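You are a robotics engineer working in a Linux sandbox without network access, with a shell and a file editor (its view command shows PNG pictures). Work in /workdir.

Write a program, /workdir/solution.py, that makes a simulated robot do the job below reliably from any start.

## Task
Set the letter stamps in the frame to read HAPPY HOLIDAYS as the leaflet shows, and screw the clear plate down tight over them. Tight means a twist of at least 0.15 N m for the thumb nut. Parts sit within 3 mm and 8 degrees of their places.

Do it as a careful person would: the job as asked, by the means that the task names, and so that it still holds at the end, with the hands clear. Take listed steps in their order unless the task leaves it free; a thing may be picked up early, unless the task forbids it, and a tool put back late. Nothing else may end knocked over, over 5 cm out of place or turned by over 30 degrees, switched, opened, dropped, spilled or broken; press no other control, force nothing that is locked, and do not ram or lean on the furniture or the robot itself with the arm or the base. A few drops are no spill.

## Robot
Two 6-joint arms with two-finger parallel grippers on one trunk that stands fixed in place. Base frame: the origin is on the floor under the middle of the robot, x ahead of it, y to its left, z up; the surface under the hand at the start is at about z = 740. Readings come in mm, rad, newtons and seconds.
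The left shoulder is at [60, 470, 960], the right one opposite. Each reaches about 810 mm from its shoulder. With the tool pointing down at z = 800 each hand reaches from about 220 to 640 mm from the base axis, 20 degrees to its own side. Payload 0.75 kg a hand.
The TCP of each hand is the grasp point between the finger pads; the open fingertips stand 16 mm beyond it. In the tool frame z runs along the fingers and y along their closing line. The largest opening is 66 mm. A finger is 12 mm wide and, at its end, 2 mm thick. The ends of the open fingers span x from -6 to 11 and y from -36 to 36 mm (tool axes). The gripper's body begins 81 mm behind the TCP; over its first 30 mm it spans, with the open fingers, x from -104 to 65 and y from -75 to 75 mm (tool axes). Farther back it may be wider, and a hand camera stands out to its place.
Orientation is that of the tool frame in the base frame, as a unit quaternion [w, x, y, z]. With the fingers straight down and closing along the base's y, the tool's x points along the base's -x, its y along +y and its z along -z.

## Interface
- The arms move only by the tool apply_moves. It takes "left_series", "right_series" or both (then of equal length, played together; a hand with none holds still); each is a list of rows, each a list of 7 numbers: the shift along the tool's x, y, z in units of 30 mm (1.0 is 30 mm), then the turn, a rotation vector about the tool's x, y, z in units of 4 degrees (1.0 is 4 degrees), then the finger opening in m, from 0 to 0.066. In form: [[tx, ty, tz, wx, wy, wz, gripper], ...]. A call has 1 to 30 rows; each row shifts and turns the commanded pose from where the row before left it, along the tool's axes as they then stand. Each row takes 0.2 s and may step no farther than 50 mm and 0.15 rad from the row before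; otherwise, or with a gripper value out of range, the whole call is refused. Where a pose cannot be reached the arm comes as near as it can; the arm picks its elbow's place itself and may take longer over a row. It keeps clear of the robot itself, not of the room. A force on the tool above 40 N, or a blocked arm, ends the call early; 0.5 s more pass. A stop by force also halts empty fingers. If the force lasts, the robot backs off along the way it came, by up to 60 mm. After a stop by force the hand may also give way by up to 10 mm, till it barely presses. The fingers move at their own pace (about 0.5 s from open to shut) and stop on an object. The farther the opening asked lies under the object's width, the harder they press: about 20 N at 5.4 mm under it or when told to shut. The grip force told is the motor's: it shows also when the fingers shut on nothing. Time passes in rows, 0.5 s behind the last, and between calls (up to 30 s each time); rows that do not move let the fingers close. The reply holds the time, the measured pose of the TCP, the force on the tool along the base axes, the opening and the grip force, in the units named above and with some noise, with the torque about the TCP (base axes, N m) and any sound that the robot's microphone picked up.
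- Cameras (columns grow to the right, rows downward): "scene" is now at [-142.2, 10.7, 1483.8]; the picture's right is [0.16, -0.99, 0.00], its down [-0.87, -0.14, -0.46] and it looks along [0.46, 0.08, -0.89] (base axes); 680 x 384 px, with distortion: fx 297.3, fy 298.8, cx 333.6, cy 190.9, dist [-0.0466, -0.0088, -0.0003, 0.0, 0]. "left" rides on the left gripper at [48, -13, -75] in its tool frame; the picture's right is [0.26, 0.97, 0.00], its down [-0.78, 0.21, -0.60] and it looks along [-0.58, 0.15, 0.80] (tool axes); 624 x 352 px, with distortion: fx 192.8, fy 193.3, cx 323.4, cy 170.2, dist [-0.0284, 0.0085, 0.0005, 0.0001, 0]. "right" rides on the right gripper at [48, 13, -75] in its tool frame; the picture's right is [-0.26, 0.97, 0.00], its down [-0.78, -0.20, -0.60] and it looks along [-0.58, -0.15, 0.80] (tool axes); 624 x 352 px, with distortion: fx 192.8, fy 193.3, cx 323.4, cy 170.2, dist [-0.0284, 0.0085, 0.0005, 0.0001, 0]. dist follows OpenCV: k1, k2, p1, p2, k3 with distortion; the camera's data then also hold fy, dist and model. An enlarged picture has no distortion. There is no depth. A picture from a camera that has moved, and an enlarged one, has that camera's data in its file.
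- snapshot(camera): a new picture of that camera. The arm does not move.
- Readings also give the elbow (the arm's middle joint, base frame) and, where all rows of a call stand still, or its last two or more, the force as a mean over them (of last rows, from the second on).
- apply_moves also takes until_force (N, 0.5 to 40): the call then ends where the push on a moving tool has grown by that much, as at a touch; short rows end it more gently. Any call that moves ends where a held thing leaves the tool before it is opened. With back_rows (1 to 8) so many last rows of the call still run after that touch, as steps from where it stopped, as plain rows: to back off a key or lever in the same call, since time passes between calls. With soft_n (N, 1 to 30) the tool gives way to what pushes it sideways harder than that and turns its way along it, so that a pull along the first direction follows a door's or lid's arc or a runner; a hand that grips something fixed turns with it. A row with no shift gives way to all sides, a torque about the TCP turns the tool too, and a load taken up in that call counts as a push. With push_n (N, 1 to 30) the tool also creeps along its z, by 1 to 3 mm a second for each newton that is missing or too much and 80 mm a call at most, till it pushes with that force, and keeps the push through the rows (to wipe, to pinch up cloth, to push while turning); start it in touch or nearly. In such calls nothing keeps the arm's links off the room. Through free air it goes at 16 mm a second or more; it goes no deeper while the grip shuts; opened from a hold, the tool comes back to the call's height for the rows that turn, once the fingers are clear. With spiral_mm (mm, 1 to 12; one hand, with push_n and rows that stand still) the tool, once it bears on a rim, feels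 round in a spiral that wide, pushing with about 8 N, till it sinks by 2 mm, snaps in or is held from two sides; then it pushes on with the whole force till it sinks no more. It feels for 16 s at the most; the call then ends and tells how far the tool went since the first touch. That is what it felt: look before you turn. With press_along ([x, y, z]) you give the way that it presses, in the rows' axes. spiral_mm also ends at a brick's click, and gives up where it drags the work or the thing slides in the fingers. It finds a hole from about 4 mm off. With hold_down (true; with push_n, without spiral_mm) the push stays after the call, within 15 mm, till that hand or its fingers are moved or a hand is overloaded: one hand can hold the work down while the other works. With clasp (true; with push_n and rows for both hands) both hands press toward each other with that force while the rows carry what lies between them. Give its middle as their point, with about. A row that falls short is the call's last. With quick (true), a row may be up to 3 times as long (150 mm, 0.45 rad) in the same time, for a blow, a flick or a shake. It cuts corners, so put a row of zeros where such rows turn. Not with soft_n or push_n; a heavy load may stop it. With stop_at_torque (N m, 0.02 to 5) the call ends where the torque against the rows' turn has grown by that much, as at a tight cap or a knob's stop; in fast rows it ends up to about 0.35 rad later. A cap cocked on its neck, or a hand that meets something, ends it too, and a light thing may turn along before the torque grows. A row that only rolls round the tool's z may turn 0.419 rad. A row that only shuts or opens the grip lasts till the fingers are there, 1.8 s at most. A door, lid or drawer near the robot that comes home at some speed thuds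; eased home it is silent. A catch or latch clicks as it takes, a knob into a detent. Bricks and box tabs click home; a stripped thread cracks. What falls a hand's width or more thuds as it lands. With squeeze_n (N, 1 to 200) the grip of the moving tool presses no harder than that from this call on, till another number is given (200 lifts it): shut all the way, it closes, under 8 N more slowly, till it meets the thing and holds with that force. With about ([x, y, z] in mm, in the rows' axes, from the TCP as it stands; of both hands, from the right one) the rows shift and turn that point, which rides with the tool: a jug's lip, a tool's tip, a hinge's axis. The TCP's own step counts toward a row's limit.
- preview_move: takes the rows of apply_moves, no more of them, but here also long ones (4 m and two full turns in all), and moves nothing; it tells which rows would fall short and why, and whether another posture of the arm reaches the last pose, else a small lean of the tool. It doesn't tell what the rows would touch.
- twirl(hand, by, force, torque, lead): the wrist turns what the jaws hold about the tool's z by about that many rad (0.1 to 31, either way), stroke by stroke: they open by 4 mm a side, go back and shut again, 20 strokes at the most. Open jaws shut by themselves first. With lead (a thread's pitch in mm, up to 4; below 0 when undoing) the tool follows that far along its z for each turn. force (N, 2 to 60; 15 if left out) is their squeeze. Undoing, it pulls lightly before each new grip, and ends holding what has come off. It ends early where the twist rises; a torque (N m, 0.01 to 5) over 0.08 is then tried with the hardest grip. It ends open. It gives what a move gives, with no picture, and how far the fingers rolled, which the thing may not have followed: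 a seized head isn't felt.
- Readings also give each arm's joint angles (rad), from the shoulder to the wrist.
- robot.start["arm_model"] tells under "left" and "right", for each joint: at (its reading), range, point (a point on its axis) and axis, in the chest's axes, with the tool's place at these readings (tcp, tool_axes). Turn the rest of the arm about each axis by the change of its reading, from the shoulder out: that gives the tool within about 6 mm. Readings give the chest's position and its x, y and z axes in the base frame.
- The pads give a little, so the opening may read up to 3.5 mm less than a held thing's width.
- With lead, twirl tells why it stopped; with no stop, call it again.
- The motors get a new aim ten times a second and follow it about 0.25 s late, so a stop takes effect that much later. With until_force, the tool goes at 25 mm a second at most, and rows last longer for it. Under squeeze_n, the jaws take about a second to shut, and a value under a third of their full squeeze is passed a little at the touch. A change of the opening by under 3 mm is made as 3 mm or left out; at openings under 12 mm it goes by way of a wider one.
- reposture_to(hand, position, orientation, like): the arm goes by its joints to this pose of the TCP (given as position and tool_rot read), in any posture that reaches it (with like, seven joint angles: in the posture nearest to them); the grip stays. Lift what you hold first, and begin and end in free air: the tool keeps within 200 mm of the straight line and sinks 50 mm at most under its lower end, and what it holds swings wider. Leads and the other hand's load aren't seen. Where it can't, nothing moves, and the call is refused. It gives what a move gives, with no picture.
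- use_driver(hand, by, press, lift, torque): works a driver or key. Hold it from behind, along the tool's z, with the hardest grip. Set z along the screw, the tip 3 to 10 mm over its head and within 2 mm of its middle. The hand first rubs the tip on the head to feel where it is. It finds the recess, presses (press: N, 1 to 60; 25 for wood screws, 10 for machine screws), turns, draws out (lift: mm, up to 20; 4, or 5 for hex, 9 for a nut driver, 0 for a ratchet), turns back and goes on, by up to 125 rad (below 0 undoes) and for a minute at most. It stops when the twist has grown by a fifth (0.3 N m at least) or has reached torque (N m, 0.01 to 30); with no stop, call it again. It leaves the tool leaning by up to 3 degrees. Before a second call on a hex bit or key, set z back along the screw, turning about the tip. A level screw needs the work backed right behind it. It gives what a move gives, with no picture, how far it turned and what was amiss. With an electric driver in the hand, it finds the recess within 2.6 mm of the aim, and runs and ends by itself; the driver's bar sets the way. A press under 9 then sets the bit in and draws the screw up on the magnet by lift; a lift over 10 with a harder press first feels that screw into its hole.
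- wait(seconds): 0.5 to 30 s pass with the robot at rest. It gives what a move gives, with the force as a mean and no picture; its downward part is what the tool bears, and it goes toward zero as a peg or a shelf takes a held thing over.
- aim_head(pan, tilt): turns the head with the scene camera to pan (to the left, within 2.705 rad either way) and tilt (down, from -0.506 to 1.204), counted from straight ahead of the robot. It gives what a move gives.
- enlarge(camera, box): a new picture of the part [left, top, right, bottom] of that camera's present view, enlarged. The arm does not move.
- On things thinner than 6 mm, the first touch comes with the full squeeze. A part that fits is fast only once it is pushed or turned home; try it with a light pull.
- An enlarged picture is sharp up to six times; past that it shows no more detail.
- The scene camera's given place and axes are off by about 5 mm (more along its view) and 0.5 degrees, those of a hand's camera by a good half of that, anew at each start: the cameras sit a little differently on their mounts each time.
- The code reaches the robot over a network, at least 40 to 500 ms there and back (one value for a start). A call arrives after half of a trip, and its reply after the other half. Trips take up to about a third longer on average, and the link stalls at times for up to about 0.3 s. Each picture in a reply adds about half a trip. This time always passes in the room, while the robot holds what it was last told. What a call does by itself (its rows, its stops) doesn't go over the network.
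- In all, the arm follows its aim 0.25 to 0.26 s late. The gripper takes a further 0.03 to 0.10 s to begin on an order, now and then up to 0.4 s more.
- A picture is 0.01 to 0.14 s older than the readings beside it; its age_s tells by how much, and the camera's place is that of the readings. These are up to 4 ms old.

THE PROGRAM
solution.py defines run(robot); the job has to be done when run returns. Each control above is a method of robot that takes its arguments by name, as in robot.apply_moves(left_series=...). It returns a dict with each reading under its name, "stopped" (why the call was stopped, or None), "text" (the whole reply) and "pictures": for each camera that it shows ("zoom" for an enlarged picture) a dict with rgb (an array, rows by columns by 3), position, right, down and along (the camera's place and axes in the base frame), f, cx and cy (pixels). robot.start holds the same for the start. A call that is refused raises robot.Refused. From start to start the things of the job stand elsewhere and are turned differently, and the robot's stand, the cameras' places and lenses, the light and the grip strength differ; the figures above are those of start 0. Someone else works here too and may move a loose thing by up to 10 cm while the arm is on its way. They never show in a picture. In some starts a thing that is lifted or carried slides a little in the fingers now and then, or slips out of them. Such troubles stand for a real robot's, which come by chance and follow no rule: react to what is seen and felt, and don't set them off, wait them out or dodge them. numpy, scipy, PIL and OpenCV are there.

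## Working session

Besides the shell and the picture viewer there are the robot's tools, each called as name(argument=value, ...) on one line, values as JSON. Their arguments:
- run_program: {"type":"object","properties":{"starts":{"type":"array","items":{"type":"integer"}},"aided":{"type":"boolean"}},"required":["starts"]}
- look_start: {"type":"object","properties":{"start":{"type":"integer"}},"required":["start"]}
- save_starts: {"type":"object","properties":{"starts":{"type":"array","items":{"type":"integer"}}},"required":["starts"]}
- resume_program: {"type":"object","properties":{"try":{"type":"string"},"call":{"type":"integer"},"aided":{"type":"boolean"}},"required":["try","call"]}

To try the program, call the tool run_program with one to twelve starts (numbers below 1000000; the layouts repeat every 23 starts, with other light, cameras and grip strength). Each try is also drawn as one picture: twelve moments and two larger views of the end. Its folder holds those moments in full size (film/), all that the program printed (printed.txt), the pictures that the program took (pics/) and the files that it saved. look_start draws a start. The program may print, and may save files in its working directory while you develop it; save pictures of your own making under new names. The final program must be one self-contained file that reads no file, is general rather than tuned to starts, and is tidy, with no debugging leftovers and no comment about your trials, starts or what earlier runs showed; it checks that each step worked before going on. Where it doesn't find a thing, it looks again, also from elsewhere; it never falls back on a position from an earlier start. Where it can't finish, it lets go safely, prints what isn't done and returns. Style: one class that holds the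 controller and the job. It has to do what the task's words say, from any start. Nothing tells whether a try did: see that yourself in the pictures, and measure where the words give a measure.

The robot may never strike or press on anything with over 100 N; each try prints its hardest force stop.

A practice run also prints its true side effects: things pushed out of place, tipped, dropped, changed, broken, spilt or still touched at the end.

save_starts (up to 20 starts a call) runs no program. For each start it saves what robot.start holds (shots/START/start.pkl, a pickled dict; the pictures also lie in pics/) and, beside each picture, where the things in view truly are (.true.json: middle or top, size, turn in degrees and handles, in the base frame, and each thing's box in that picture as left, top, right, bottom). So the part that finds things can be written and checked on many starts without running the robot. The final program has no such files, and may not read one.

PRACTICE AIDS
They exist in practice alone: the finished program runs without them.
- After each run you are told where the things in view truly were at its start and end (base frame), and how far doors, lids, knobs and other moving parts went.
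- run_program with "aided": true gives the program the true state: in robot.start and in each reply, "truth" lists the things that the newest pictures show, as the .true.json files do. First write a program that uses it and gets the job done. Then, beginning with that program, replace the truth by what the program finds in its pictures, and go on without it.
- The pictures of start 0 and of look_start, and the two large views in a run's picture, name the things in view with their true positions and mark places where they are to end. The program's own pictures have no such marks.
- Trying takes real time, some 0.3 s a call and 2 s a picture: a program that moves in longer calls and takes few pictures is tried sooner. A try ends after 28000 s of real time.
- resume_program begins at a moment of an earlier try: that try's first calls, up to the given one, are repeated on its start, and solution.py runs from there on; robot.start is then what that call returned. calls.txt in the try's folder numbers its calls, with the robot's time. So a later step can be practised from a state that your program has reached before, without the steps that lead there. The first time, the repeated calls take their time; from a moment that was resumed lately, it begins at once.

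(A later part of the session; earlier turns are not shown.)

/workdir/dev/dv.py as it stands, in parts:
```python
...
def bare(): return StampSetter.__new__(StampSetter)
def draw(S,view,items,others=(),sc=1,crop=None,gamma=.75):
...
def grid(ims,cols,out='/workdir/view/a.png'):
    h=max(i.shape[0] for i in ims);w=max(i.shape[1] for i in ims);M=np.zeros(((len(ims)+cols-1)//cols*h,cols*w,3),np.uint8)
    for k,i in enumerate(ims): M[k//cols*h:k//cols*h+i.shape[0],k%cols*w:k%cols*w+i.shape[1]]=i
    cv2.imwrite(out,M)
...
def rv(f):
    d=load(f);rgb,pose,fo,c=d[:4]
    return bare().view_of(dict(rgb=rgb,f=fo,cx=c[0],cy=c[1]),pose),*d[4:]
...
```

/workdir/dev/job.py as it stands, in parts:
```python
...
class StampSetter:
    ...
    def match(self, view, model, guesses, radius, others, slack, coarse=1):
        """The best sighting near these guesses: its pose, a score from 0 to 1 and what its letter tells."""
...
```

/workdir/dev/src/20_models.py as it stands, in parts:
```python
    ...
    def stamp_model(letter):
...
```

```bash
cd /workdir && cat dev/src/60_handle.py; echo ------; cat dev/wrap.py; echo ------; cat solution.py; echo -----; cat tools/sub.py; cat dev/dv.py
```

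```text
    # ---------------------------------------------------------------- handling

    def reach_to(self, arm, pose, across):
        self.glide(arm, pose)
        self.settle(arm, pose, across)

    def rise(self, arm, height=HOVER):
        self.glide(arm, shift(z=height) @ self.tool(arm), free=False)

    def grip(self, arm, pose, width):
        """Come straight down to a pose from above it, and shut the fingers on something of this width."""
        arm.gap = width + 10
        self.reach_to(arm, shift(z=HOVER - 10) @ pose, 1.5)
        self.glide(arm, pose, 5.0)
        self.check(apart(self.tool(arm), pose)[0] < 6, "the fingers are held up")
        self.settle(arm, pose, 0.8, 1.5 * DEG)
        self.check(width - 4 < self.set_gap(arm, 0.0) < width + 3, "the fingers have missed it")

    def let_go(self, arm):
        arm.held = None
        self.set_gap(arm, min(self.gap(arm) + 11, 66))
        self.rise(arm)

    def pick(self, thing, goals, steepest):
        """Look at a resting part from close by, and lift it by the grasp that suits its way to a goal."""
        step = self.plan(thing, goals, steepest)
        for _ in range(3):
            arm = step.arm if step else self.arms[int(thing.pose[1, 3] < 0)]
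            poses = [shift(z=HOVER) @ step.pose] if step else self.viewpoints(arm, thing.pose[:3, 3], 1)
            self.check(len(poses), "it is out of reach")
            arm.gap = 56.0
            self.travel(arm, poses[0])
            if not self.inspect(self.hand_view(arm, apply(thing.pose, thing.model.corners), 14), thing, 14):
                thing.pose = None
            self.check(thing.pose is not None, "it is not where it was")
            step = self.plan(thing, goals, steepest)
            self.check(step, "no grasp leads to its place")
            if step.arm is arm and apart(poses[0], step.pose)[1] < 22 * DEG:
                self.grip(arm, step.pose, step.width)
                arm.held, arm.grip, thing.seat = thing, inv(self.tool(arm)) @ thing.pose, None
                self.rise(arm)
                return self.look_at_grip(arm)
        self.check(False, "no grasp holds good")

    def look_at_grip(self, arm):
        view = self.hand_view(arm, apply(arm.held.pose, arm.held.model.corners), 8)
        self.check(self.inspect_grip(view, arm), "it is not to be seen in the fingers")

    def put_down(self, arm, pose):
        """Set the held part on the table."""
        self.look_at_grip(arm)
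        self.reach_to(arm, shift(z=5) @ pose @ inv(arm.grip), 1.0)
        self.glide(arm, shift(z=-2) @ pose @ inv(arm.grip), 2.5, free=False)
        thing = arm.held
        self.let_go(arm)
        thing.pose = shift(*thing.pose[:3, 3] * [1, 1, 0] - pose[:3, 3] * [1, 1, 0]) @ pose

    def carry(self, thing, goals, height, steepest=STEEPEST):
        """Bring a part over one of its goals, setting it down for a new grasp as needed. Returns the arm and that goal."""
        for _ in range(5):
            if not self.holder(thing):
                self.pick(thing, goals, steepest)
            step = self.plan(thing, goals, steepest)
            self.check(step, "there is no place to put it")
            self.travel(step.arm, shift(z=height if step.final else HOVER) @ step.pose @ inv(step.arm.grip))
            if step.final:
                return step.arm, step.pose
            self.put_down(step.arm, step.pose)
        self.check(False, "no grasp leads to its place")

    def look_at_seat(self, arm, thing, seat, radius):
        """Measure the frame around a seat in it. Returns the view."""
        corners = thing.model.corners
        view = self.hand_view(arm, np.vstack([apply(thing.pose, corners), apply(self.frame.pose @ seat, corners)]), 28)
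        if arm.held:
            self.check(self.inspect_grip(view, arm), "it is not to be seen in the fingers")
        if not self.inspect_frame(view, seat[0, 3], radius):
            self.frame.pose = None
        self.check(self.frame.pose is not None, "the frame is not where it was")
        return view

    def line_up(self, arm, seat, height):
        """Hold the part so far above its seat, lined up by eye. Returns the tool's pose with the part seated."""
        for radius, across in ((8, 1.0), (3, 0.5)):
            self.look_at_seat(arm, arm.held, seat, radius)
            seated = self.frame.pose @ seat @ inv(arm.grip)
            if apart(self.tool(arm), shift(z=height) @ seated)[0] > 3:
                self.glide(arm, shift(z=height) @ seated, 5.0)
            self.settle(arm, shift(z=height) @ seated, across)
        return seated

    def sink(self, arm, pose, slack):
        """Lower the tool gently to a pose, and check that it gets to within so much of that height."""
        self.glide(arm, pose, 2.5, free=False)
        self.check(self.tool(arm)[2, 3] - pose[2, 3] < slack, "it does not go down")

    def confirm_seat(self, arm, thing, seats):
        """Check by eye that a part has come to rest in one of these seats."""
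        view = self.look_at_seat(arm, thing, seats[0], 3)
        if not self.inspect(view, thing, 4):
            thing.pose = None
        self.check(thing.pose is not None, "it is not in its place")
        distances, angles = apart(self.frame.pose @ seats, thing.pose)
        self.check(distances[angles.argmin()] < 2 and angles.min() < 6 * DEG, "it does not sit right")
        thing.seat = seats[angles.argmin()]

    # ---------------------------------------------------------------- the job

    def set_stamp(self, stamp, x, y):
        seats = shift(x, y, 7) @ turn("z", np.arange(0, 2 * np.pi, stamp.model.period))
        arm, goal = self.carry(stamp, self.frame.pose @ seats, 16 + 25)
        seated = self.line_up(arm, inv(self.frame.pose) @ goal, 16 + 3)
        self.sink(arm, shift(z=9) @ seated, 4.5)
        self.sink(arm, shift(z=-1.5) @ seated, 6)
        self.let_go(arm)
        self.confirm_seat(arm, stamp, seats)

    def draw_frame(self, post, path):
        """Take the frame by a post and draw it along a path, as far as one grasp lasts."""
        ways, leans = np.reshape(np.meshgrid(np.arange(0, 360, 15) * DEG, np.arange(-20, 41, 10) * DEG), (2, -1))
        grasps, ground = shift(post, 0, 9) @ turn("z", ways) @ self.pinch(leans, 3.5), self.ground(self.frame)
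        costs = np.array([self.strain(arm, path[:, None] @ grasps, ground, 20) for arm in self.arms])
        costs = np.maximum.accumulate(costs, 1)
        i, k = np.unravel_index(np.minimum(costs, 20).sum(1).argmin(), costs[:, 0].shape)
        arm, grasp, path = self.arms[i], grasps[k], path[np.isfinite(costs[i, :, k])]
        self.check(len(path) > 1, "no hand reaches the post")
        arm.gap = 56.0
        self.travel(arm, shift(z=HOVER + 15) @ path[0] @ grasp)
        self.look_at_post(arm, post, 12)
        path = self.frame.pose @ inv(path[0]) @ path
        self.grip(arm, path[0] @ grasp, 16)
        fine = np.array([a @ from_vector(to_vector(inv(a) @ b) * share) for a, b in zip(path, path[1:]) for share in (0.5, 1)])
        self.frame.pose = None
        self.drive(arm, self.solve(arm, fine @ grasp), free=False)
        self.adopt(self.frame, Bag(pose=self.tool(arm) @ inv(grasp), votes=0))
        self.let_go(arm)
        self.look_at_post(arm, post, 20)

    def look_at_post(self, arm, post, radius):
        view = self.hand_view(arm, apply(self.frame.pose, oblong(130, 90, 0, post / 2)), radius)
        if not self.inspect_frame(view, post, radius):
            self.frame.pose = None
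        self.check(self.frame.pose is not None, "the frame is not where it was")

    def haul_frame(self):
        """Bring the frame to its work place, first setting aside the parts that are in its way."""
        for _ in range(20):
            if self.off_work_place(self.frame.pose) < 12:
                return
            stages = self.plan_haul()
            self.check(stages, "there is no way for the frame")
            area = np.reshape(np.meshgrid(np.linspace(-115, 115, 24), np.linspace(-45, 45, 10), [0]), (3, -1)).T
            swept = apply(np.vstack([path for _, path in stages]), area).reshape(-1, 3)
            in_way = [part for part in self.parts if part.seat is None and part.pose is not None
                      and norm(swept[:, :2] - part.pose[:2, 3], axis=1).min() < 25]
            if in_way:
                goals = self.stops(in_way[0], in_way[0].model.rests[:1], ASIDE_PLACES, swept, 45)
                self.put_down(*self.carry(in_way[0], goals, HOVER))
            else:
                self.draw_frame(*stages[0])
        self.check(False, "the frame does not get to its work place")

    def recover(self):
        """Get the hands clear after a step has gone wrong, and look for what is missing."""
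        for arm in self.arms:
            if not arm.parked and self.tool(arm)[2, 3] < TABLE + 100:
                self.rise(arm, 20) if arm.held else self.let_go(arm)
        if any(thing.pose is None for thing in [self.frame] + self.parts):
            self.survey()

    def attempt(self, name, step, *arguments):
        """Do a step, and try again where it goes wrong."""
        for tries in range(6):
            try:
                if tries:
                    self.recover()
                return step(*arguments)
            except RuntimeError as error:
                trouble = f"{name}: {error}"
                print(trouble)
        self.check(False, trouble)
------
"""development wrapper: logging subclass"""
import sys,os,faulthandler,traceback; sys.path.insert(0,'/workdir/dev')
from dv import *
def f1(x): return np.round(np.asarray(x,float),1).tolist()
def PT(T): return 'None' if T is None else f"{f1(T[:3,3])} y{heading(T)/DEG:.1f} t{np.arccos(np.clip(T[2,2],-1,1))/DEG:.1f}"
class Dev(StampSetter):
    def __init__(s,robot,limit=3000):
        faulthandler.dump_traceback_later(limit,exit=True)
        s.out=open('log.txt','w');s.n=0;s.calls=0;os.makedirs('ov',exist_ok=True);s.tag='';s.truth=[];s.trace=[];s.drives=[]
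        class Count:
            start=robot.start;Refused=robot.Refused
            def __getattr__(c,k):
                def f(**kw):
                    s.calls+=1;r=getattr(robot,k)(**kw)
                    if r.get('truth'): s.truth=r['truth']
                    if k in('apply_moves','twirl','wait','reposture_to'): s.trace.append((s.calls,k,kw,{a:b for a,b in r.items() if a not in('pictures','text','truth')}))
                    if r.get('stopped'): s.log('STOPPED',k,r['stopped'])
                    if 'sound' in r['text'] or 'heard' in r['text']: s.log('SOUND',[l for l in r['text'].split('\n') if 'sound' in l or 'heard' in l])
                    return r
                return f
        super().__init__(Count())
    def log(s,*a): print(f"[{s.calls} {s.reply['time_s']:.0f}s]",*a,file=s.out,flush=True)
    def match(s,view,model,guesses,radius,others,slack,coarse=1):
        r=super().match(view,model,guesses,radius,others,slack,coarse);s.lastmatch=(view,model,r,others,guesses)
        if view.fingers:
            s.n+=1;g=guesses[len(guesses)//2]
            s.log(f"  m{s.n}",getattr(model,'name','fingers'),f"{r.score:.2f}",*([PT(r.pose),'d',f1(r.pose[:3,3]-g[:3,3]),f"{apart(r.pose,g)[1]/DEG:.1f}"]+(['v',f1(r.votes)] if r.votes.any() else [])+s.true(model,r.pose) if r.score else []))
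            cv2.imwrite(f'ov/{s.n}.jpg',draw(s,view,[(model,r.pose if r.score else g)],others))
            pickle.dump((view.rgb,view.pose,view.f,view.centre,getattr(model,'name','fingers'),guesses,radius,slack,[(getattr(o.model,'name',None),o.pose) for o in others],s.reply.get('left_finger_gap'),s.reply.get('right_finger_gap')),open(f'ov/{s.n}.pkl','wb'))
        return r
    def survey(s):
        old=[t.pose for t in s.things];super().survey()
        s.log('SURVEY','; '.join(f"{t.model.name} {PT(t.pose)}" for t,o in zip(s.things,old) if t.pose is None or o is None or norm(o-t.pose)>3))
        s.n+=1;cv2.imwrite(f'ov/{s.n}.jpg',draw(s,s.ov,[(t.model,t.pose) for t in s.things if t.pose is not None],gamma=1));s.log(f'  overview m{s.n}')
    def overview(s): s.ov=super().overview();return s.ov
    def settle(s,arm,pose,*a,**k):
        c=s.calls;e0=pose[:3,3]-s.tool(arm)[:3,3];r=super().settle(arm,pose,*a,**k)
        s.log('  settle',s.calls-c,f1(e0),'->',f1(pose[:3,3]-s.tool(arm)[:3,3]),f"{apart(pose,s.tool(arm))[1]/DEG:.2f}");return r
    def dump(s,name='state.pkl'):
        pickle.dump(dict(arms=[{k:([id(t) for t in s.things].index(id(v)) if k=='held' and v else v) for k,v in vars(a).items()} for a in s.arms],things=[{k:v for k,v in vars(t).items() if k!='model'} for t in s.things],rest={k:v for k,v in vars(s).items() if isinstance(v,np.ndarray)},calls=s.calls),open(name,'wb'))
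    def restore(s,name):
        d=load(name)
        for a,v in zip(s.arms,d['arms']): vars(a).update(v);a.held=s.things[a.held] if a.held else None
        for t,v in zip(s.things,d['things']): vars(t).update(v)
        vars(s).update(d['rest'])
    def true(s,model,T):
        if not s.truth or not hasattr(model,'name'): return []
        key=COL[model.name[-1]] if model.glyph is not None else model.name.split()[-1]
        c=[t for t in s.truth if key in t['name'] and 'centre' in t]
        if not c: return []
        t=min(c,key=lambda t:norm(np.array(t['centre'])-T[:3,3]));return ['TRUE',f1(t['centre']),t.get('yaw')]
    def send(s,arm,commands):
        c0,q0,t0=arm.command,arm.joints,s.reply['time_s'];super().send(arm,commands)
        s.drives.append(dict(call=s.calls,arm=arm.name,c0=c0,q0=q0,t0=t0,c=np.array(commands),q=arm.joints,t=s.reply['time_s'],held=arm.held and arm.held.model.name,free=s.free))
    free=False
    def drive(s,arm,path,free=True):
        s.free=free;super().drive(arm,path,free);s.free=False
    def plan(s,thing,goals,steepest):
        t=time.time();p=super().plan(thing,goals,steepest);T=p and (p.pose@inv(p.arm.grip) if p.arm.held else p.pose)
        s.log(' plan',thing.model.name,*([p.arm.name,'lean %.0f'%(np.arccos(min(1,-T[2,2]))/DEG*np.sign(-T[2,0])),getattr(p,'final','depth %.1f w%.0f'%(15-(inv(T)@thing.pose)[2,3],getattr(p,'width',0))),PT(p.pose) if p.arm.held else '',np.round(s.solve(p.arm,T),2).tolist()] if p else ['NONE']),'%.1fs'%(time.time()-t));return p
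    def sink(s,arm,pose,slack):
        try: super().sink(arm,pose,slack)
        finally: s.log('  sink miss',f1(s.tool(arm)[:3,3]-pose[:3,3]),'F',s.reply[arm.name+'_wrist_force'])
    def set_gap(s,arm,gap):
        r=super().set_gap(arm,gap);s.log('  gap',gap and round(gap),r,s.reply[arm.name+'_gripper_force']);return r
    def inspect_grip(s,view,arm):
        g=arm.grip;r=super().inspect_grip(view,arm);v=to_vector(arm.grip@inv(g));s.log('  grip',r,f1(arm.grip[:3,3]),'moved',f1(arm.grip[:3,3]-g[:3,3]),f1(v[3:]/DEG));return r
    def check(s,c,trouble):
        if not c: s.log('!!! TROUBLE',trouble)
        super().check(c,trouble)
    def attempt(s,name,*a):
        s.log('=====',name);s.dump(f'state{s.calls}.pkl')
        try: return super().attempt(name,*a)
        finally: pickle.dump((s.trace,s.drives),open('trace.pkl','wb'))
    def draw_frame(s,post,path):
        s.log(' DRAW',post,len(path),PT(path[0]),'->',PT(path[-1]));super().draw_frame(post,path);s.log(' DRAWN',PT(s.frame.pose))
    def calibrate_arms(s):
        super().calibrate_arms()
        for a in s.arms: s.log(a.name,'off',a.offsets/DEG,'tip',a.tip[:3,3],'mount',to_vector(inv(a.told_mount)@a.mount)*[1,1,1,57,57,57])
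        s.log('head',to_vector(inv(s.head)@s.head_error@s.head)*[1,1,1,57,57,57],[PT(t.pose) for t in s.fixtures])
------
import sys; sys.path.insert(0,'/workdir/dev')
from wrap import *
def run(robot):
    S=Dev(robot,1500)
    try:
        S.attempt('prepare',S.prepare)
        S.attempt('haul',S.haul_frame)
        for st,(l,x,y) in list(zip(S.stamps,POCKETS))[:3]: S.attempt(l,S.set_stamp,st,x,y)
    except RuntimeError as e: print('gave up',e)
    S.dump()
-----
import glob
def sub(old,new,count=1):
    hits=[p for p in sorted(glob.glob('/workdir/dev/src/*.py')) if old in open(p).read()]
    assert len(hits)==1,(len(hits),old[:80])
    s=open(hits[0]).read();assert count==0 or s.count(old)==count,(s.count(old),old[:80])
    open(hits[0],'w').write(s.replace(old,new))
def method(name,new):
    """replace a whole method (with decorator) by new text"""
    import re
    for p in sorted(glob.glob('/workdir/dev/src/*.py')):
        s=open(p).read();m=re.search(r'(    @staticmethod\n)?    def '+name+r'\(.*?\n(?=\n    (def |@|# -)|\n*\Z|\n\ndef )',s,re.S)
        if m:
            new=new.strip('\n');s=s[:m.start()]+(new+'\n' if new else '')+s[m.end()+(0 if new else 1):];open(p,'w').write(s);return
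    raise KeyError(name)
def build(): open('/workdir/dev/job.py','w').write(''.join(open(p).read() for p in sorted(glob.glob('/workdir/dev/src/*.py'))))
import sys,pickle,json,glob,time; sys.path.insert(0,'/workdir/dev')
from job import *
np.set_printoptions(precision=2,suppress=True,linewidth=200)
def VO(p,pose=None): return bare().view_of(p,StampSetter.camera_pose(p) if pose is None else pose)
def load(f): return pickle.load(open(f,'rb'))
def bare(): return StampSetter.__new__(StampSetter)
def draw(S,view,items,others=(),sc=1,crop=None,gamma=.75):
    im=cv2.resize((255*(view.rgb[...,::-1]/255.)**gamma).astype(np.uint8),None,fx=sc,fy=sc,interpolation=cv2.INTER_CUBIC);A=[]
    for m,T in items:
        _,px,_=S.outline(view,m,T,others);A.append(px)
        for u in px: cv2.circle(im,tuple(np.round(((u+.5)*sc-.5)*16).astype(int)),14,(0,0,255),-1,cv2.LINE_AA,4)
    if crop:
        c=S.project(view,items[0][1][:3,3])[0]*sc
        im=cv2.getRectSubPix(im,(crop,crop) if np.isscalar(crop) else crop,(float(np.round(c[0])),float(np.round(c[1]))))
    return im
def grid(ims,cols,out='/workdir/view/a.png'):
    h=max(i.shape[0] for i in ims);w=max(i.shape[1] for i in ims);M=np.zeros(((len(ims)+cols-1)//cols*h,cols*w,3),np.uint8)
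    for k,i in enumerate(ims): M[k//cols*h:k//cols*h+i.shape[0],k%cols*w:k%cols*w+i.shape[1]]=i
    cv2.imwrite(out,M)
def truth(s): return json.load(open(glob.glob(f'/workdir/shots/{s}/pics/*scene.true.json')[0]))['things']
def mosaic(s,f=1250):
    pics=[load(f'/workdir/runs/005_start{s}/t{i}.pkl')['pic'] for i in range(6)]
    lo=np.min([(-p['cx']*f/p['f'],-p['cy']*f/p['f']) for p in pics],0);hi=np.max([((680-p['cx'])*f/p['f'],(384-p['cy'])*f/p['f']) for p in pics],0)
    size=tuple((hi-lo).astype(int));out=np.zeros((size[1],size[0],3),np.uint8)
    for p in pics:
        k=f/p['f'];M=np.array([[k,0,-p['cx']*k-lo[0]],[0,k,-p['cy']*k-lo[1]]])
        cv2.warpAffine(np.ascontiguousarray(p['rgb']),M,size,out,cv2.INTER_LINEAR,cv2.BORDER_TRANSPARENT)
    return VO(dict(pics[0],rgb=out,f=f,cx=-lo[0],cy=-lo[1]))
def topdown(pics,k=1.3):
    pose=shift(*pics[0]['position'])@turn('z',-np.pi/2)@turn('x',np.pi);f=k*(pose[2,3]-TABLE)
    c=np.array([(700-pose[1,3])*k,(880-pose[0,3])*k]);size=(int(1400*k),int(700*k));K=np.array([[f,0,c[0]],[0,f,c[1]],[0,0,1]])
    out=np.zeros((size[1],size[0],3),np.uint8)+np.median(pics[1]['rgb'].reshape(-1,3),0).astype(np.uint8)
    for p in pics:
        v=VO(p);Kp=np.array([[v.f,0,v.centre[0]],[0,v.f,v.centre[1]],[0,0,1]])
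        cv2.warpPerspective(np.ascontiguousarray(p['rgb']),K@pose[:3,:3].T@v.pose[:3,:3]@inv(Kp),size,out,cv2.INTER_LINEAR,cv2.BORDER_TRANSPARENT)
    return VO(dict(rgb=out,f=f,cx=c[0],cy=c[1]),pose)
COL=dict(H='green',A='red',P='pink',Y='brown',O='orange',L='purple',I='yellow',D='blue',S='teal')
def furnish(S):
    mk=lambda m:Bag(model=m,pose=None,votes=np.zeros(4),score=0)
    S.frame,S.rack,S.tray,S.leaflet,S.plate=[mk(f()) for f in(S.frame_model,S.rack_model,S.tray_model,S.leaflet_model,S.plate_model)]
    S.stamps=[mk(S.stamp_model(l)) for l,_,_ in POCKETS];S.nuts=[mk(S.nut_model()) for _ in STUDS]
    S.things=[S.frame,S.rack,S.tray,S.leaflet,S.plate]+S.stamps+S.nuts
def fixed_view(S,s):
    v=topdown([load(f'/workdir/runs/005_start{s}/t{i}.pkl')['pic'] for i in range(6)])
    F=[t for t in truth(s) if 'frame' in t['name']][0];T0=shift(*F['centre'][:2],756.5)@turn('z',F['yaw']*DEG);m=S.frame_model()
    T=S.match(v,m,np.array([T0]),30,[],np.array([10,10,10,.004,.004,.2])).pose
    for _ in range(2): T,sc=S.fit(v,m,T,[],np.array([10,10,10,.002,.002,.2]))
    v.pose=shift(*(T0-T)[:3,3])@v.pose
    return v,(T0-T)[:3,3],to_vector(T@inv(T0))[3:]/DEG,sc
def rv(f):
    d=load(f);rgb,pose,fo,c=d[:4]
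    return bare().view_of(dict(rgb=rgb,f=fo,cx=c[0],cy=c[1]),pose),*d[4:]
def pic(f):
    p=json.load(open(f+'.json'));p['rgb']=cv2.imread(f+'.png')[...,::-1].copy();return p
```

```bash
cd /workdir && cut -c1-230 runs/015_start0/log.txt | sed -n 1,140p; ls runs/015_start0 | head -30
```

```text
[0 0s] ===== prepare
[4 3s]   m1 fingers 0.84 [362.1, 250.7, 1030.5] y179.8 t179.3 d [-4.4, -2.2, -2.5] 0.2
[6 4s]   m2 fingers 0.85 [342.6, -72.4, 1021.7] y-179.8 t179.3 d [-3.4, 1.9, -1.6] 0.0
[21 37s]   m3 frame 0.71 [503.1, 8.9, 753.9] y159.4 t4.0 d [14.4, 16.3, -2.6] 5.6 TRUE [495.0, -1.0, 764.0] 164.0
[23 43s]   m4 frame 0.82 [498.9, -19.8, 770.6] y158.4 t3.6 d [10.1, -12.4, 14.1] 6.1 TRUE [495.0, -1.0, 764.0] 164.0
[25 48s]   m5 frame 0.78 [498.6, -0.7, 758.1] y158.9 t2.9 d [9.8, 6.8, 1.6] 5.3 TRUE [495.0, -1.0, 764.0] 164.0
[27 53s]   m6 frame 0.80 [474.7, -2.8, 746.6] y157.4 t3.9 d [-14.0, 4.7, -9.9] 7.1 TRUE [495.0, -1.0, 764.0] 164.0
[29 60s]   m7 frame 0.73 [504.5, 5.9, 761.2] y159.3 t3.0 d [15.7, 13.3, 4.7] 5.0 TRUE [495.0, -1.0, 764.0] 164.0
[32 71s]   m8 rack 0.70 [554.6, 285.5, 765.3] y84.7 t3.3 d [9.1, 12.5, 0.3] 6.0
[34 76s]   m9 rack 0.34 [533.5, 265.5, 757.8] y83.4 t1.9 d [-12.0, -7.5, -7.2] 6.6
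[38 91s]   m10 frame 0.89 [494.1, 2.9, 759.6] y163.2 t1.0 d [5.3, 10.3, 3.1] 1.0 TRUE [495.0, -1.0, 764.0] 164.0
[40 98s]   m11 frame 0.90 [498.8, -1.4, 759.2] y162.7 t0.3 d [10.0, 6.0, 2.7] 0.8 TRUE [495.0, -1.0, 764.0] 164.0
[42 103s]   m12 frame 0.93 [496.9, 0.9, 759.3] y163.1 t0.2 d [8.1, 8.3, 2.8] 0.3 TRUE [495.0, -1.0, 764.0] 164.0
[44 108s]   m13 frame 0.91 [493.6, -0.7, 758.2] y163.3 t0.9 d [4.8, 6.7, 1.7] 0.9 TRUE [495.0, -1.0, 764.0] 164.0
[46 113s]   m14 frame 0.88 [494.6, 1.1, 759.9] y163.0 t0.8 d [5.9, 8.5, 3.4] 0.9 TRUE [495.0, -1.0, 764.0] 164.0
[49 126s]   m15 tray 0.62 [531.9, -252.8, 747.6] y-89.3 t1.0 d [5.4, 9.5, -0.4] 1.1
[51 133s]   m16 tray 0.61 [533.6, -254.0, 748.5] y-89.1 t0.7 d [7.2, 8.3, 0.5] 0.7
[51 133s] left off [ 0.95 -0.03  0.   -2.98 -0.39 -3.39] tip [1.54 0.04 1.48] mount [ 0.94  4.85  0.73 -0.3   0.09 -0.26]
[51 133s] right off [-0.21  0.19 -0.14 -0.22  0.4  -0.53] tip [1.72 0.19 1.44] mount [-1.41  3.41  0.87 -0.31  0.21  0.07]
[51 133s] head [-1.65 -1.43  4.55  0.14 -0.19  0.02] ['[496.3, -2.6, 756.7] y163.4 t0.0', '[552.0, 278.5, 764.7] y89.8 t0.0', '[532.6, -257.3, 746.8] y-88.8 t0.0', '[692.8, 11.6, 744.9] y-89.1 t0.2']
[60 141s] SURVEY leaflet [697.6, 16.8, 745.1] y-89.3 t0.1; clear plate [563.1, -257.1, 776.8] y91.2 t0.0; stamp H [680.7, 271.2, 763.0] y101.4 t0.0; stamp A [662.4, 147.7, 763.0] y29.4 t0.0; stamp P [433.9, 236.7, 763.0] y-80.3 t0
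[60 141s]   overview m17
[60 141s] ===== haul
[60 141s]  DRAW 100.0 11 [496.3, -2.6, 756.5] y163.4 t0.0 -> [369.6, 68.8, 756.5] y150.4 t0.0
[63 157s]   m18 frame 0.76 [496.3, -3.0, 756.1] y163.4 t0.2 d [-0.1, -0.3, -0.4] 0.2 TRUE [495.0, -1.0, 764.0] 164.0
[66 162s]   settle 2 [1.7, 0.1, 2.4] -> [0.6, 0.8, 1.4] 0.39
[71 170s]   settle 4 [0.6, -1.6, 1.9] -> [-0.4, 0.3, -0.2] 0.08
[72 171s]   gap 0.0 15.5 20.0
[73 171s] STOPPED apply_moves stopped in row 12 (left hand): the held thing left the tool; the commanded pose is now the measured one
[74 176s] !!! TROUBLE stopped in row 12 (left hand): the held thing left the tool; the commanded pose is now the measured one
[75 177s]   gap 11 11.2 0.0
[86 189s] SURVEY frame [440.7, 25.2, 758.5] y161.8 t0.1
[86 189s]   overview m19
[86 189s]  plan stamp H left lean 0 depth 3.5 w18  [-0.69, -0.85, 1.64, 0.05, 0.79, 2.34] 0.2s
[89 204s]   m20 stamp H 0.79 [387.0, 212.5, 759.8] y-170.8 t0.6 d [-0.5, -1.2, -3.2] 2.1 v [0.0, -19.0, -0.5, -19.1] TRUE [386.0, 215.0, 755.0] -171.0
[89 204s]  plan stamp H left lean -1 depth 3.5 w18  [-0.69, -0.84, 1.64, 0.06, 0.77, 2.35] 0.2s
[93 211s]   settle 3 [1.5, -0.9, 1.7] -> [-0.4, 0.8, -0.2] 0.35
[98 218s]   settle 4 [-1.2, 0.1, -1.2] -> [-0.0, 0.0, 0.6] 0.81
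[99 220s]   gap 0.0 17.3 19.8
[101 222s]   m21 stamp H 0.86 [387.1, 211.8, 794.2] y-169.9 t0.5 d [-0.2, -0.5, 0.6] 1.0 v [0.0, -19.7, -0.4, -19.7] TRUE [386.0, 214.0, 789.0] -170.0
[101 222s]   grip True [1.2, 0.3, 10.4] moved [-0.3, 0.5, -0.6] [0.1, -0.0, -1.0]
[101 222s]  plan stamp H left lean 0 True [300.0, 330.0, 763.0] y0.0 t0.0 [-0.55, -1.12, 2.18, 0.07, 0.52, -0.48] 0.1s
[103 229s]   m22 stamp H 0.89 [301.0, 330.2, 795.7] y0.2 t0.6 d [0.0, -0.0, -2.6] 0.5 v [0.0, -18.5, -0.4, -18.5] TRUE [298.0, 332.0, 790.0] 0.0
[103 229s]   grip True [1.2, 0.3, 13.1] moved [-0.0, -0.0, 2.6] [-0.4, -0.3, 0.0]
[105 232s]   settle 1 [1.0, -0.5, 0.7] -> [0.2, 0.9, 0.7] 0.17
[107 236s]   gap 28 28.1 0.0
[108 238s]  DRAW 100.0 9 [440.7, 25.2, 756.5] y161.8 t0.0 -> [388.4, 99.4, 756.5] y133.2 t0.0
[110 244s]   m23 frame 0.77 [441.9, 24.5, 756.1] y161.8 t0.3 d [1.2, -0.7, -0.4] 0.3 TRUE [440.0, 27.0, 764.0] 162.0
[111 246s]   settle 0 [0.8, 0.3, 0.3] -> [0.8, 0.3, 0.3] 0.25
[114 252s]   settle 2 [0.8, 0.2, -0.1] -> [0.6, 0.4, 0.1] 0.36
[115 253s]   gap 0.0 15.5 20.0
[117 258s]   gap 26 26.6 0.0
[119 260s]   m24 frame 0.74 [393.1, 99.5, 756.4] y134.5 t0.1 d [3.7, 1.1, -0.1] 1.1 TRUE [392.0, 102.0, 764.0] 135.0
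[119 260s]  DRAWN [393.1, 99.5, 756.4] y134.5 t0.1
[119 260s]  DRAW -100.0 7 [393.1, 99.5, 756.5] y134.5 t0.0 -> [351.0, 101.9, 756.5] y105.2 t0.0
[121 266s]   m25 frame 0.78 [394.1, 99.9, 756.7] y134.3 t0.1 d [0.9, 0.4, 0.2] 0.2 TRUE [392.0, 102.0, 764.0] 135.0
[122 269s]   settle 0 [1.0, -0.4, 0.8] -> [1.0, -0.4, 0.8] 0.25
[124 272s]   settle 1 [1.0, -0.1, 1.6] -> [-0.1, 0.2, 0.1] 0.11
[125 273s]   gap 0.0 15.5 20.0
[127 278s]   gap 26 26.6 0.0
[129 280s]   m26 frame 0.81 [346.3, 97.5, 756.6] y109.6 t0.1 d [-4.3, -3.6, 0.1] 4.2 TRUE [344.0, 100.0, 764.0] 110.0
[129 280s]  DRAWN [346.3, 97.5, 756.6] y109.6 t0.1
[129 280s]  DRAW -100.0 5 [346.3, 97.5, 756.5] y109.6 t0.0 -> [338.4, 52.4, 756.5] y95.3 t0.0
[134 301s]   m27 frame 0.90 [346.4, 99.0, 756.9] y109.5 t0.1 d [0.2, 1.6, 0.4] 0.1 TRUE [344.0, 100.0, 764.0] 110.0
[141 312s]   settle 6 [1.6, -0.7, -3.1] -> [-0.8, 0.9, 0.1] 0.26
[143 315s]   settle 1 [2.0, -0.2, 2.5] -> [0.5, -0.6, 0.0] 0.26
[144 316s]   gap 0.0 15.8 19.3
[146 320s]   gap 27 26.6 0.0
[148 323s]   m28 frame 0.92 [330.0, 61.7, 757.1] y98.3 t0.0 d [-5.4, 4.6, 0.6] 2.9 TRUE [328.0, 63.0, 764.0] 99.0
[148 323s]  DRAWN [330.0, 61.7, 757.1] y98.3 t0.0
[148 323s] ===== H
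[148 323s]  plan stamp H left lean 20 depth 0.5 w18  [-0.39, -0.23, 0.45, 0.26, 1.08, -0.58] 0.9s
[152 340s]   m29 stamp H 0.79 [682.2, 272.5, 760.6] y99.7 t0.2 d [1.5, 1.4, -2.4] 1.7 v [0.0, -18.3, -0.4, -18.3] TRUE [679.0, 273.0, 755.0] 100.0
[152 340s]  plan stamp H left lean 20 depth 0.5 w18  [-0.38, -0.22, 0.44, 0.25, 1.07, -0.54] 0.8s
[153 343s]   settle 0 [0.2, 0.1, 0.2] -> [0.2, 0.1, 0.2] 0.32
[156 348s]   settle 2 [2.0, -0.9, 3.4] -> [0.4, 0.1, 0.5] 0.45
[157 349s]   gap 0.0 17.3 20.7
[159 351s]   m30 stamp H 0.71 [682.6, 271.4, 798.6] y99.6 t0.9 d [0.1, 0.1, 2.7] 0.7 v [0.0, -17.8, -0.0, -17.7] TRUE [680.0, 272.0, 792.0] 100.0
[159 351s]   grip True [1.4, 0.2, 14.0] moved [-1.0, 0.1, -2.5] [0.6, -0.3, -0.3]
[159 351s]  plan stamp H left lean 20 True [316.3, 17.2, 764.1] y98.3 t0.0 [-1.21, -0.6, 1.19, 0.47, 0.96, -1.52] 0.0s
[161 356s]   m31 stamp H 0.81 [316.8, 18.5, 799.6] y98.7 t1.2 d [0.7, 0.1, -1.0] 0.4 v [-0.0, -3.9, 0.0, -3.9] TRUE [313.0, 20.0, 795.0] 99.0
[161 356s]   grip True [1.0, 0.2, 15.1] moved [-0.4, -0.0, 1.1] [-0.4, -0.1, -0.1]
[161 356s]   m32 frame 0.76 [330.4, 61.0, 756.7] y98.3 t0.1 d [0.5, -0.7, 0.2] 0.1 TRUE [328.0, 63.0, 764.0] 99.0
[168 367s]   settle 6 [0.1, 1.8, 0.3] -> [1.1, -1.8, 2.2] 0.12
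[169 367s]   m33 stamp H 0.81 [315.4, 18.6, 781.2] y97.9 t0.4 d [-0.6, -0.2, 0.7] 0.7 v [0.0, -4.8, -0.0, -4.8] TRUE [313.0, 20.0, 776.0] 99.0
[169 367s]   grip True [1.3, 0.1, 14.2] moved [0.3, -0.1, -0.9] [0.6, 0.1, 0.4]
[169 367s]   m34 frame 0.77 [330.1, 61.0, 756.4] y98.3 t0.1 d [-1.4, -0.1, -0.1] 1.5 TRUE [328.0, 63.0, 764.0] 99.0
[175 376s]   settle 6 [1.0, -2.2, 1.3] -> [-0.5, 0.6, 0.1] 0.21
[176 378s]   sink miss [0.5, -0.8, 2.1] F [1.6, -4.7, -0.1]
[177 380s]   sink miss [0.3, -0.6, 1.1] F [0.4, 2.2, -0.8]
[178 381s]   gap 28 28.1 0.0
[180 384s]   m35 frame 0.74 [330.2, 61.1, 756.3] y98.3 t0.1 d [-1.0, -0.0, -0.2] 1.5 TRUE [328.0, 63.0, 764.0] 99.0
[180 384s]   m36 stamp H 0.78 [317.8, 16.7, 761.2] y99.0 t0.6 d [1.1, 0.7, -1.9] 0.9 v [0.0, -7.9, -0.1, -7.9] TRUE [314.0, 18.0, 757.0] 99.0
[180 384s] !!! TROUBLE it does not sit right
[181 385s]   gap 39 39.2 0.0
[182 388s]  plan stamp H left lean 1 depth 0.5 w18  [-1.07, -0.55, 1.05, 0.06, 1.08, -1.16] 0.0s
[184 390s]   m37 stamp H 0.84 [316.9, 16.7, 761.7] y98.9 t0.2 d [-0.9, 0.0, 0.5] 0.4 v [0.0, -18.8, -0.3, -18.9] TRUE [314.0, 18.0, 757.0] 99.0
[184 390s]  plan stamp H left lean 0 depth 0.5 w18  [-1.07, -0.56, 1.06, 0.05, 1.08, -1.15] 0.0s
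[185 392s]   settle 0 [-0.1, -0.5, -0.9] -> [-0.1, -0.5, -0.9] 0.28
[189 398s]   settle 3 [0.1, -1.1, 1.3] -> [0.0, -0.2, 0.5] 0.33
[190 400s]   gap 0.0 17.3 20.0
[192 402s]   m38 stamp H 0.83 [317.1, 15.9, 797.5] y98.6 t0.9 d [-0.7, 0.4, 0.8] 0.9 v [0.0, -18.0, -0.6, -18.1] TRUE [315.0, 17.0, 792.0] 99.0
[192 402s]   grip True [2.3, 0.3, 13.5] moved [0.6, 0.5, -0.8] [0.5, 0.7, 0.1]
[192 402s]  plan stamp H left lean 1 True [316.6, 16.6, 763.4] y98.3 t0.1 [-1.07, -0.56, 1.06, 0.07, 1.08, -1.15] 0.0s
[194 404s]   m39 stamp H 0.84 [318.0, 15.7, 805.0] y98.2 t0.6 d [0.2, 0.0, -0.8] 0.5 v [0.0, -11.5, -0.1, -11.5] TRUE [316.0, 17.0, 800.0] 98.0
[194 404s]   grip True [2.1, 0.3, 14.2] moved [-0.2, 0.0, 0.8] [-0.2, -0.5, -0.0]
[194 404s]   m40 frame 0.79 [330.2, 61.0, 756.5] y98.3 t0.2 d [-0.0, -0.1, -0.0] 0.2 TRUE [328.0, 63.0, 764.0] 99.0
[196 408s]   settle 1 [-0.3, 1.6, -0.0] -> [0.0, 0.3, 1.0] 0.08
[197 408s]   m41 stamp H 0.79 [316.5, 16.9, 780.9] y98.0 t1.0 d [0.2, 0.1, -0.4] 1.2 v [0.0, -11.9, -0.3, -12.0] TRUE [314.0, 18.0, 777.0] 98.0
[197 408s]   grip True [1.8, 0.3, 14.6] moved [-0.2, 0.1, 0.4] [0.4, 1.1, 0.3]
[197 408s]   m42 frame 0.78 [330.0, 61.2, 756.3] y98.3 t0.1 d [-1.3, 0.0, -0.2] 1.5 TRUE [328.0, 63.0, 764.0] 99.0
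[202 415s]   settle 5 [-0.5, -0.3, 1.4] -> [0.1, 0.1, -0.4] 0.31
[203 418s]   sink miss [1.0, -0.6, 3.1] F [0.5, -1.9, 0.8]
[204 420s]   sink miss [0.4, 0.3, 0.8] F [-1.3, 1.8, -1.8]
[205 421s]   gap 28 28.1 0.1
[207 423s]   m43 frame 0.80 [329.8, 61.6, 756.5] y98.3 t0.2 d [-1.3, 0.3, -0.0] 1.5 TRUE [328.0, 63.0, 764.0] 98.0
[207 423s]   m44 stamp H 0.83 [316.7, 17.6, 761.1] y98.3 t0.5 d [-0.0, 0.6, -1.5] 0.6 v [0.0, -12.2, -0.2, -12.3] TRUE [314.0, 19.0, 757.0] 98.0
[207 423s] !!! TROUBLE it does not sit right
[208 425s]   gap 39 38.9 0.1
[209 427s]  plan stamp H left lean 1 depth 0.5 w18  [-1.07, -0.56, 1.06, 0.06, 1.08, -1.14] 0.0s
[211 428s]   m45 stamp H 0.86 [316.7, 17.5, 761.9] y98.2 t0.1 d [0.0, -0.1, 0.8] 0.5 v [0.0, -18.9, -0.3, -19.0] TRUE [314.0, 19.0, 757.0] 98.0
[211 428s]  plan stamp H left lean 0 depth 0.5 w18  [-1.07, -0.56, 1.07, 0.05, 1.07, -1.13] 0.0s
[212 431s]   settle 0 [-0.5, 0.3, 1.8] -> [-0.5, 0.3, 1.8] 0.12
[214 434s]   settle 1 [-0.6, 0.5, -1.6] -> [0.4, -0.6, 0.6] 0.18
[215 435s]   gap 0.0 17.3 20.2
[217 438s]   m46 stamp H 0.89 [318.0, 16.0, 798.3] y98.2 t1.4 d [-0.7, 0.3, 0.4] 1.2 v [0.0, -17.9, -0.4, -18.1] TRUE [316.0, 17.0, 793.0] 98.0
[217 438s]   grip True [2.0, 0.3, 13.8] moved [0.7, 0.4, -0.4] [1.0, 0.7, -0.1]
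[217 438s]  plan stamp H left lean 1 True [316.1, 17.2, 763.4] y98.3 t0.2 [-1.08, -0.55, 1.05, 0.08, 1.09, -1.16] 0.0s
[219 439s]   m47 stamp H 0.80 [318.8, 17.2, 804.8] y98.2 t0.4 d [0.1, -0.1, -0.2] 0.3 v [0.0, -10.9, -0.3, -11.0] TRUE [317.0, 19.0, 799.0] 98.0
[219 439s]   grip True [1.9, 0.2, 14.0] moved [-0.1, -0.1, 0.2] [-0.2, -0.2, 0.1]
[219 439s]   m48 frame 0.79 [329.7, 62.3, 756.6] y98.3 t0.2 d [-0.1, 0.7, 0.1] 0.2 TRUE [328.0, 64.0, 764.0] 98.0
[223 446s]   settle 3 [0.2, 1.0, 0.4] -> [0.8, 0.3, -1.1] 0.13
[224 446s]   m49 stamp H 0.79 [315.8, 18.2, 783.4] y98.1 t0.9 d [0.3, 0.2, -0.8] 0.8 v [0.0, -12.2, -0.3, -12.2] TRUE [313.0, 19.0, 779.0] 98.0
[224 446s]   grip True [1.6, 0.3, 14.8] moved [-0.3, 0.1, 0.8] [0.3, 0.8, 0.1]
[224 446s]   m50 frame 0.77 [329.9, 62.3, 756.3] y98.3 t0.1 d [-1.0, -0.1, -0.2] 1.5 TRUE [328.0, 64.0, 764.0] 98.0
[226 450s]   settle 2 [0.1, -0.5, -1.1] -> [-0.2, 0.2, 0.9] 0.32
[227 452s]   sink miss [0.1, -0.2, 0.2] F [-1.1, 1.3, -0.4]
[228 454s]   sink miss [0.1, -0.6, -0.2] F [0.7, -3.0, -1.1]
[229 455s]   gap 28 28.1 0.1
[231 457s]   m51 frame 0.79 [329.8, 62.4, 756.5] y98.3 t0.2 d [-1.2, -0.1, -0.0] 1.5 TRUE [328.0, 64.0, 764.0] 98.0
calls.txt
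film
film.png
log.txt
ov
pics
printed.txt
solution.py
state.pkl
state0.pkl
state148.pkl
state60.pkl
trace.pkl
```

View /workdir/start0/pics/000_scene.png

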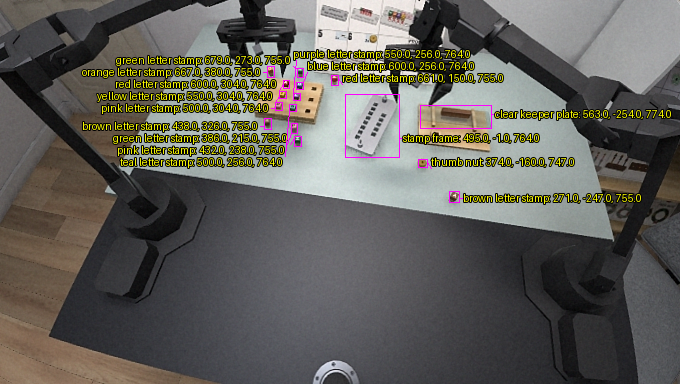

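```bash
cd /workdir && cat dev/dim.py; python3 - <<'E'
import sys; sys.path.insert(0,'dev')
from dv import *
S=bare();ims=[]
m=S.stamp_model('H')
for n in (20,29,37,38,41,44):
    v,name,g,rad,sl,oth,gl,gr=rv(f'runs/015_start0/ov/{n}.pkl')
    r=S.match(v,m,g,rad,[],sl)
    print(n,r.score,r.pose[:3,3],v.f,norm(v.pose[:3,3]-r.pose[:3,3]))
    ims.append(draw(S,v,[(m,r.pose)],sc=2,crop=420))
grid(ims,3)
E
```

```text
from dv import *
S=bare()
def dimfit(make,d0,views,poses,slack=np.array([20,20,20,.1,.1,.1]),rounds=4,step=.3,others=()):
    d=np.array(d0,float)
    def ev(d):
        m=make(*d);R=[S.fit(v,m,T,others,slack) for v,T in zip(views,poses)];return np.mean([r[1] for r in R]),[r[0] for r in R]
    best,poses=ev(d);best,poses=ev(d)
    for r in range(rounds):
        for i in range(len(d)):
            for sg in(1,-1):
                for _ in range(6):
                    e=d.copy();e[i]+=sg*step;b,P=ev(e)
                    if b>best: best,d,poses=b,e,P
                    else: break
        step*=.6;print(round(best,3),d)
    return d,poses
20 0.7926909586659728 [387.04 212.48 759.82] 879.0 137.57301050066886
29 0.7883885218144715 [682.17 272.55 760.61] 762.3 130.0246762988612
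37 0.7074188721397142 [317.26  16.92 761.49] 865.7 134.8229116230317
38 0.798396486022772 [317.14  16.01 797.18] 860.1 100.50607811156888
41 0.7762501407111813 [316.48  16.95 781.01] 439.5 101.30655911941084
44 0.7516195147006878 [316.75  17.64 760.97] 556.6 135.6900755136784
```

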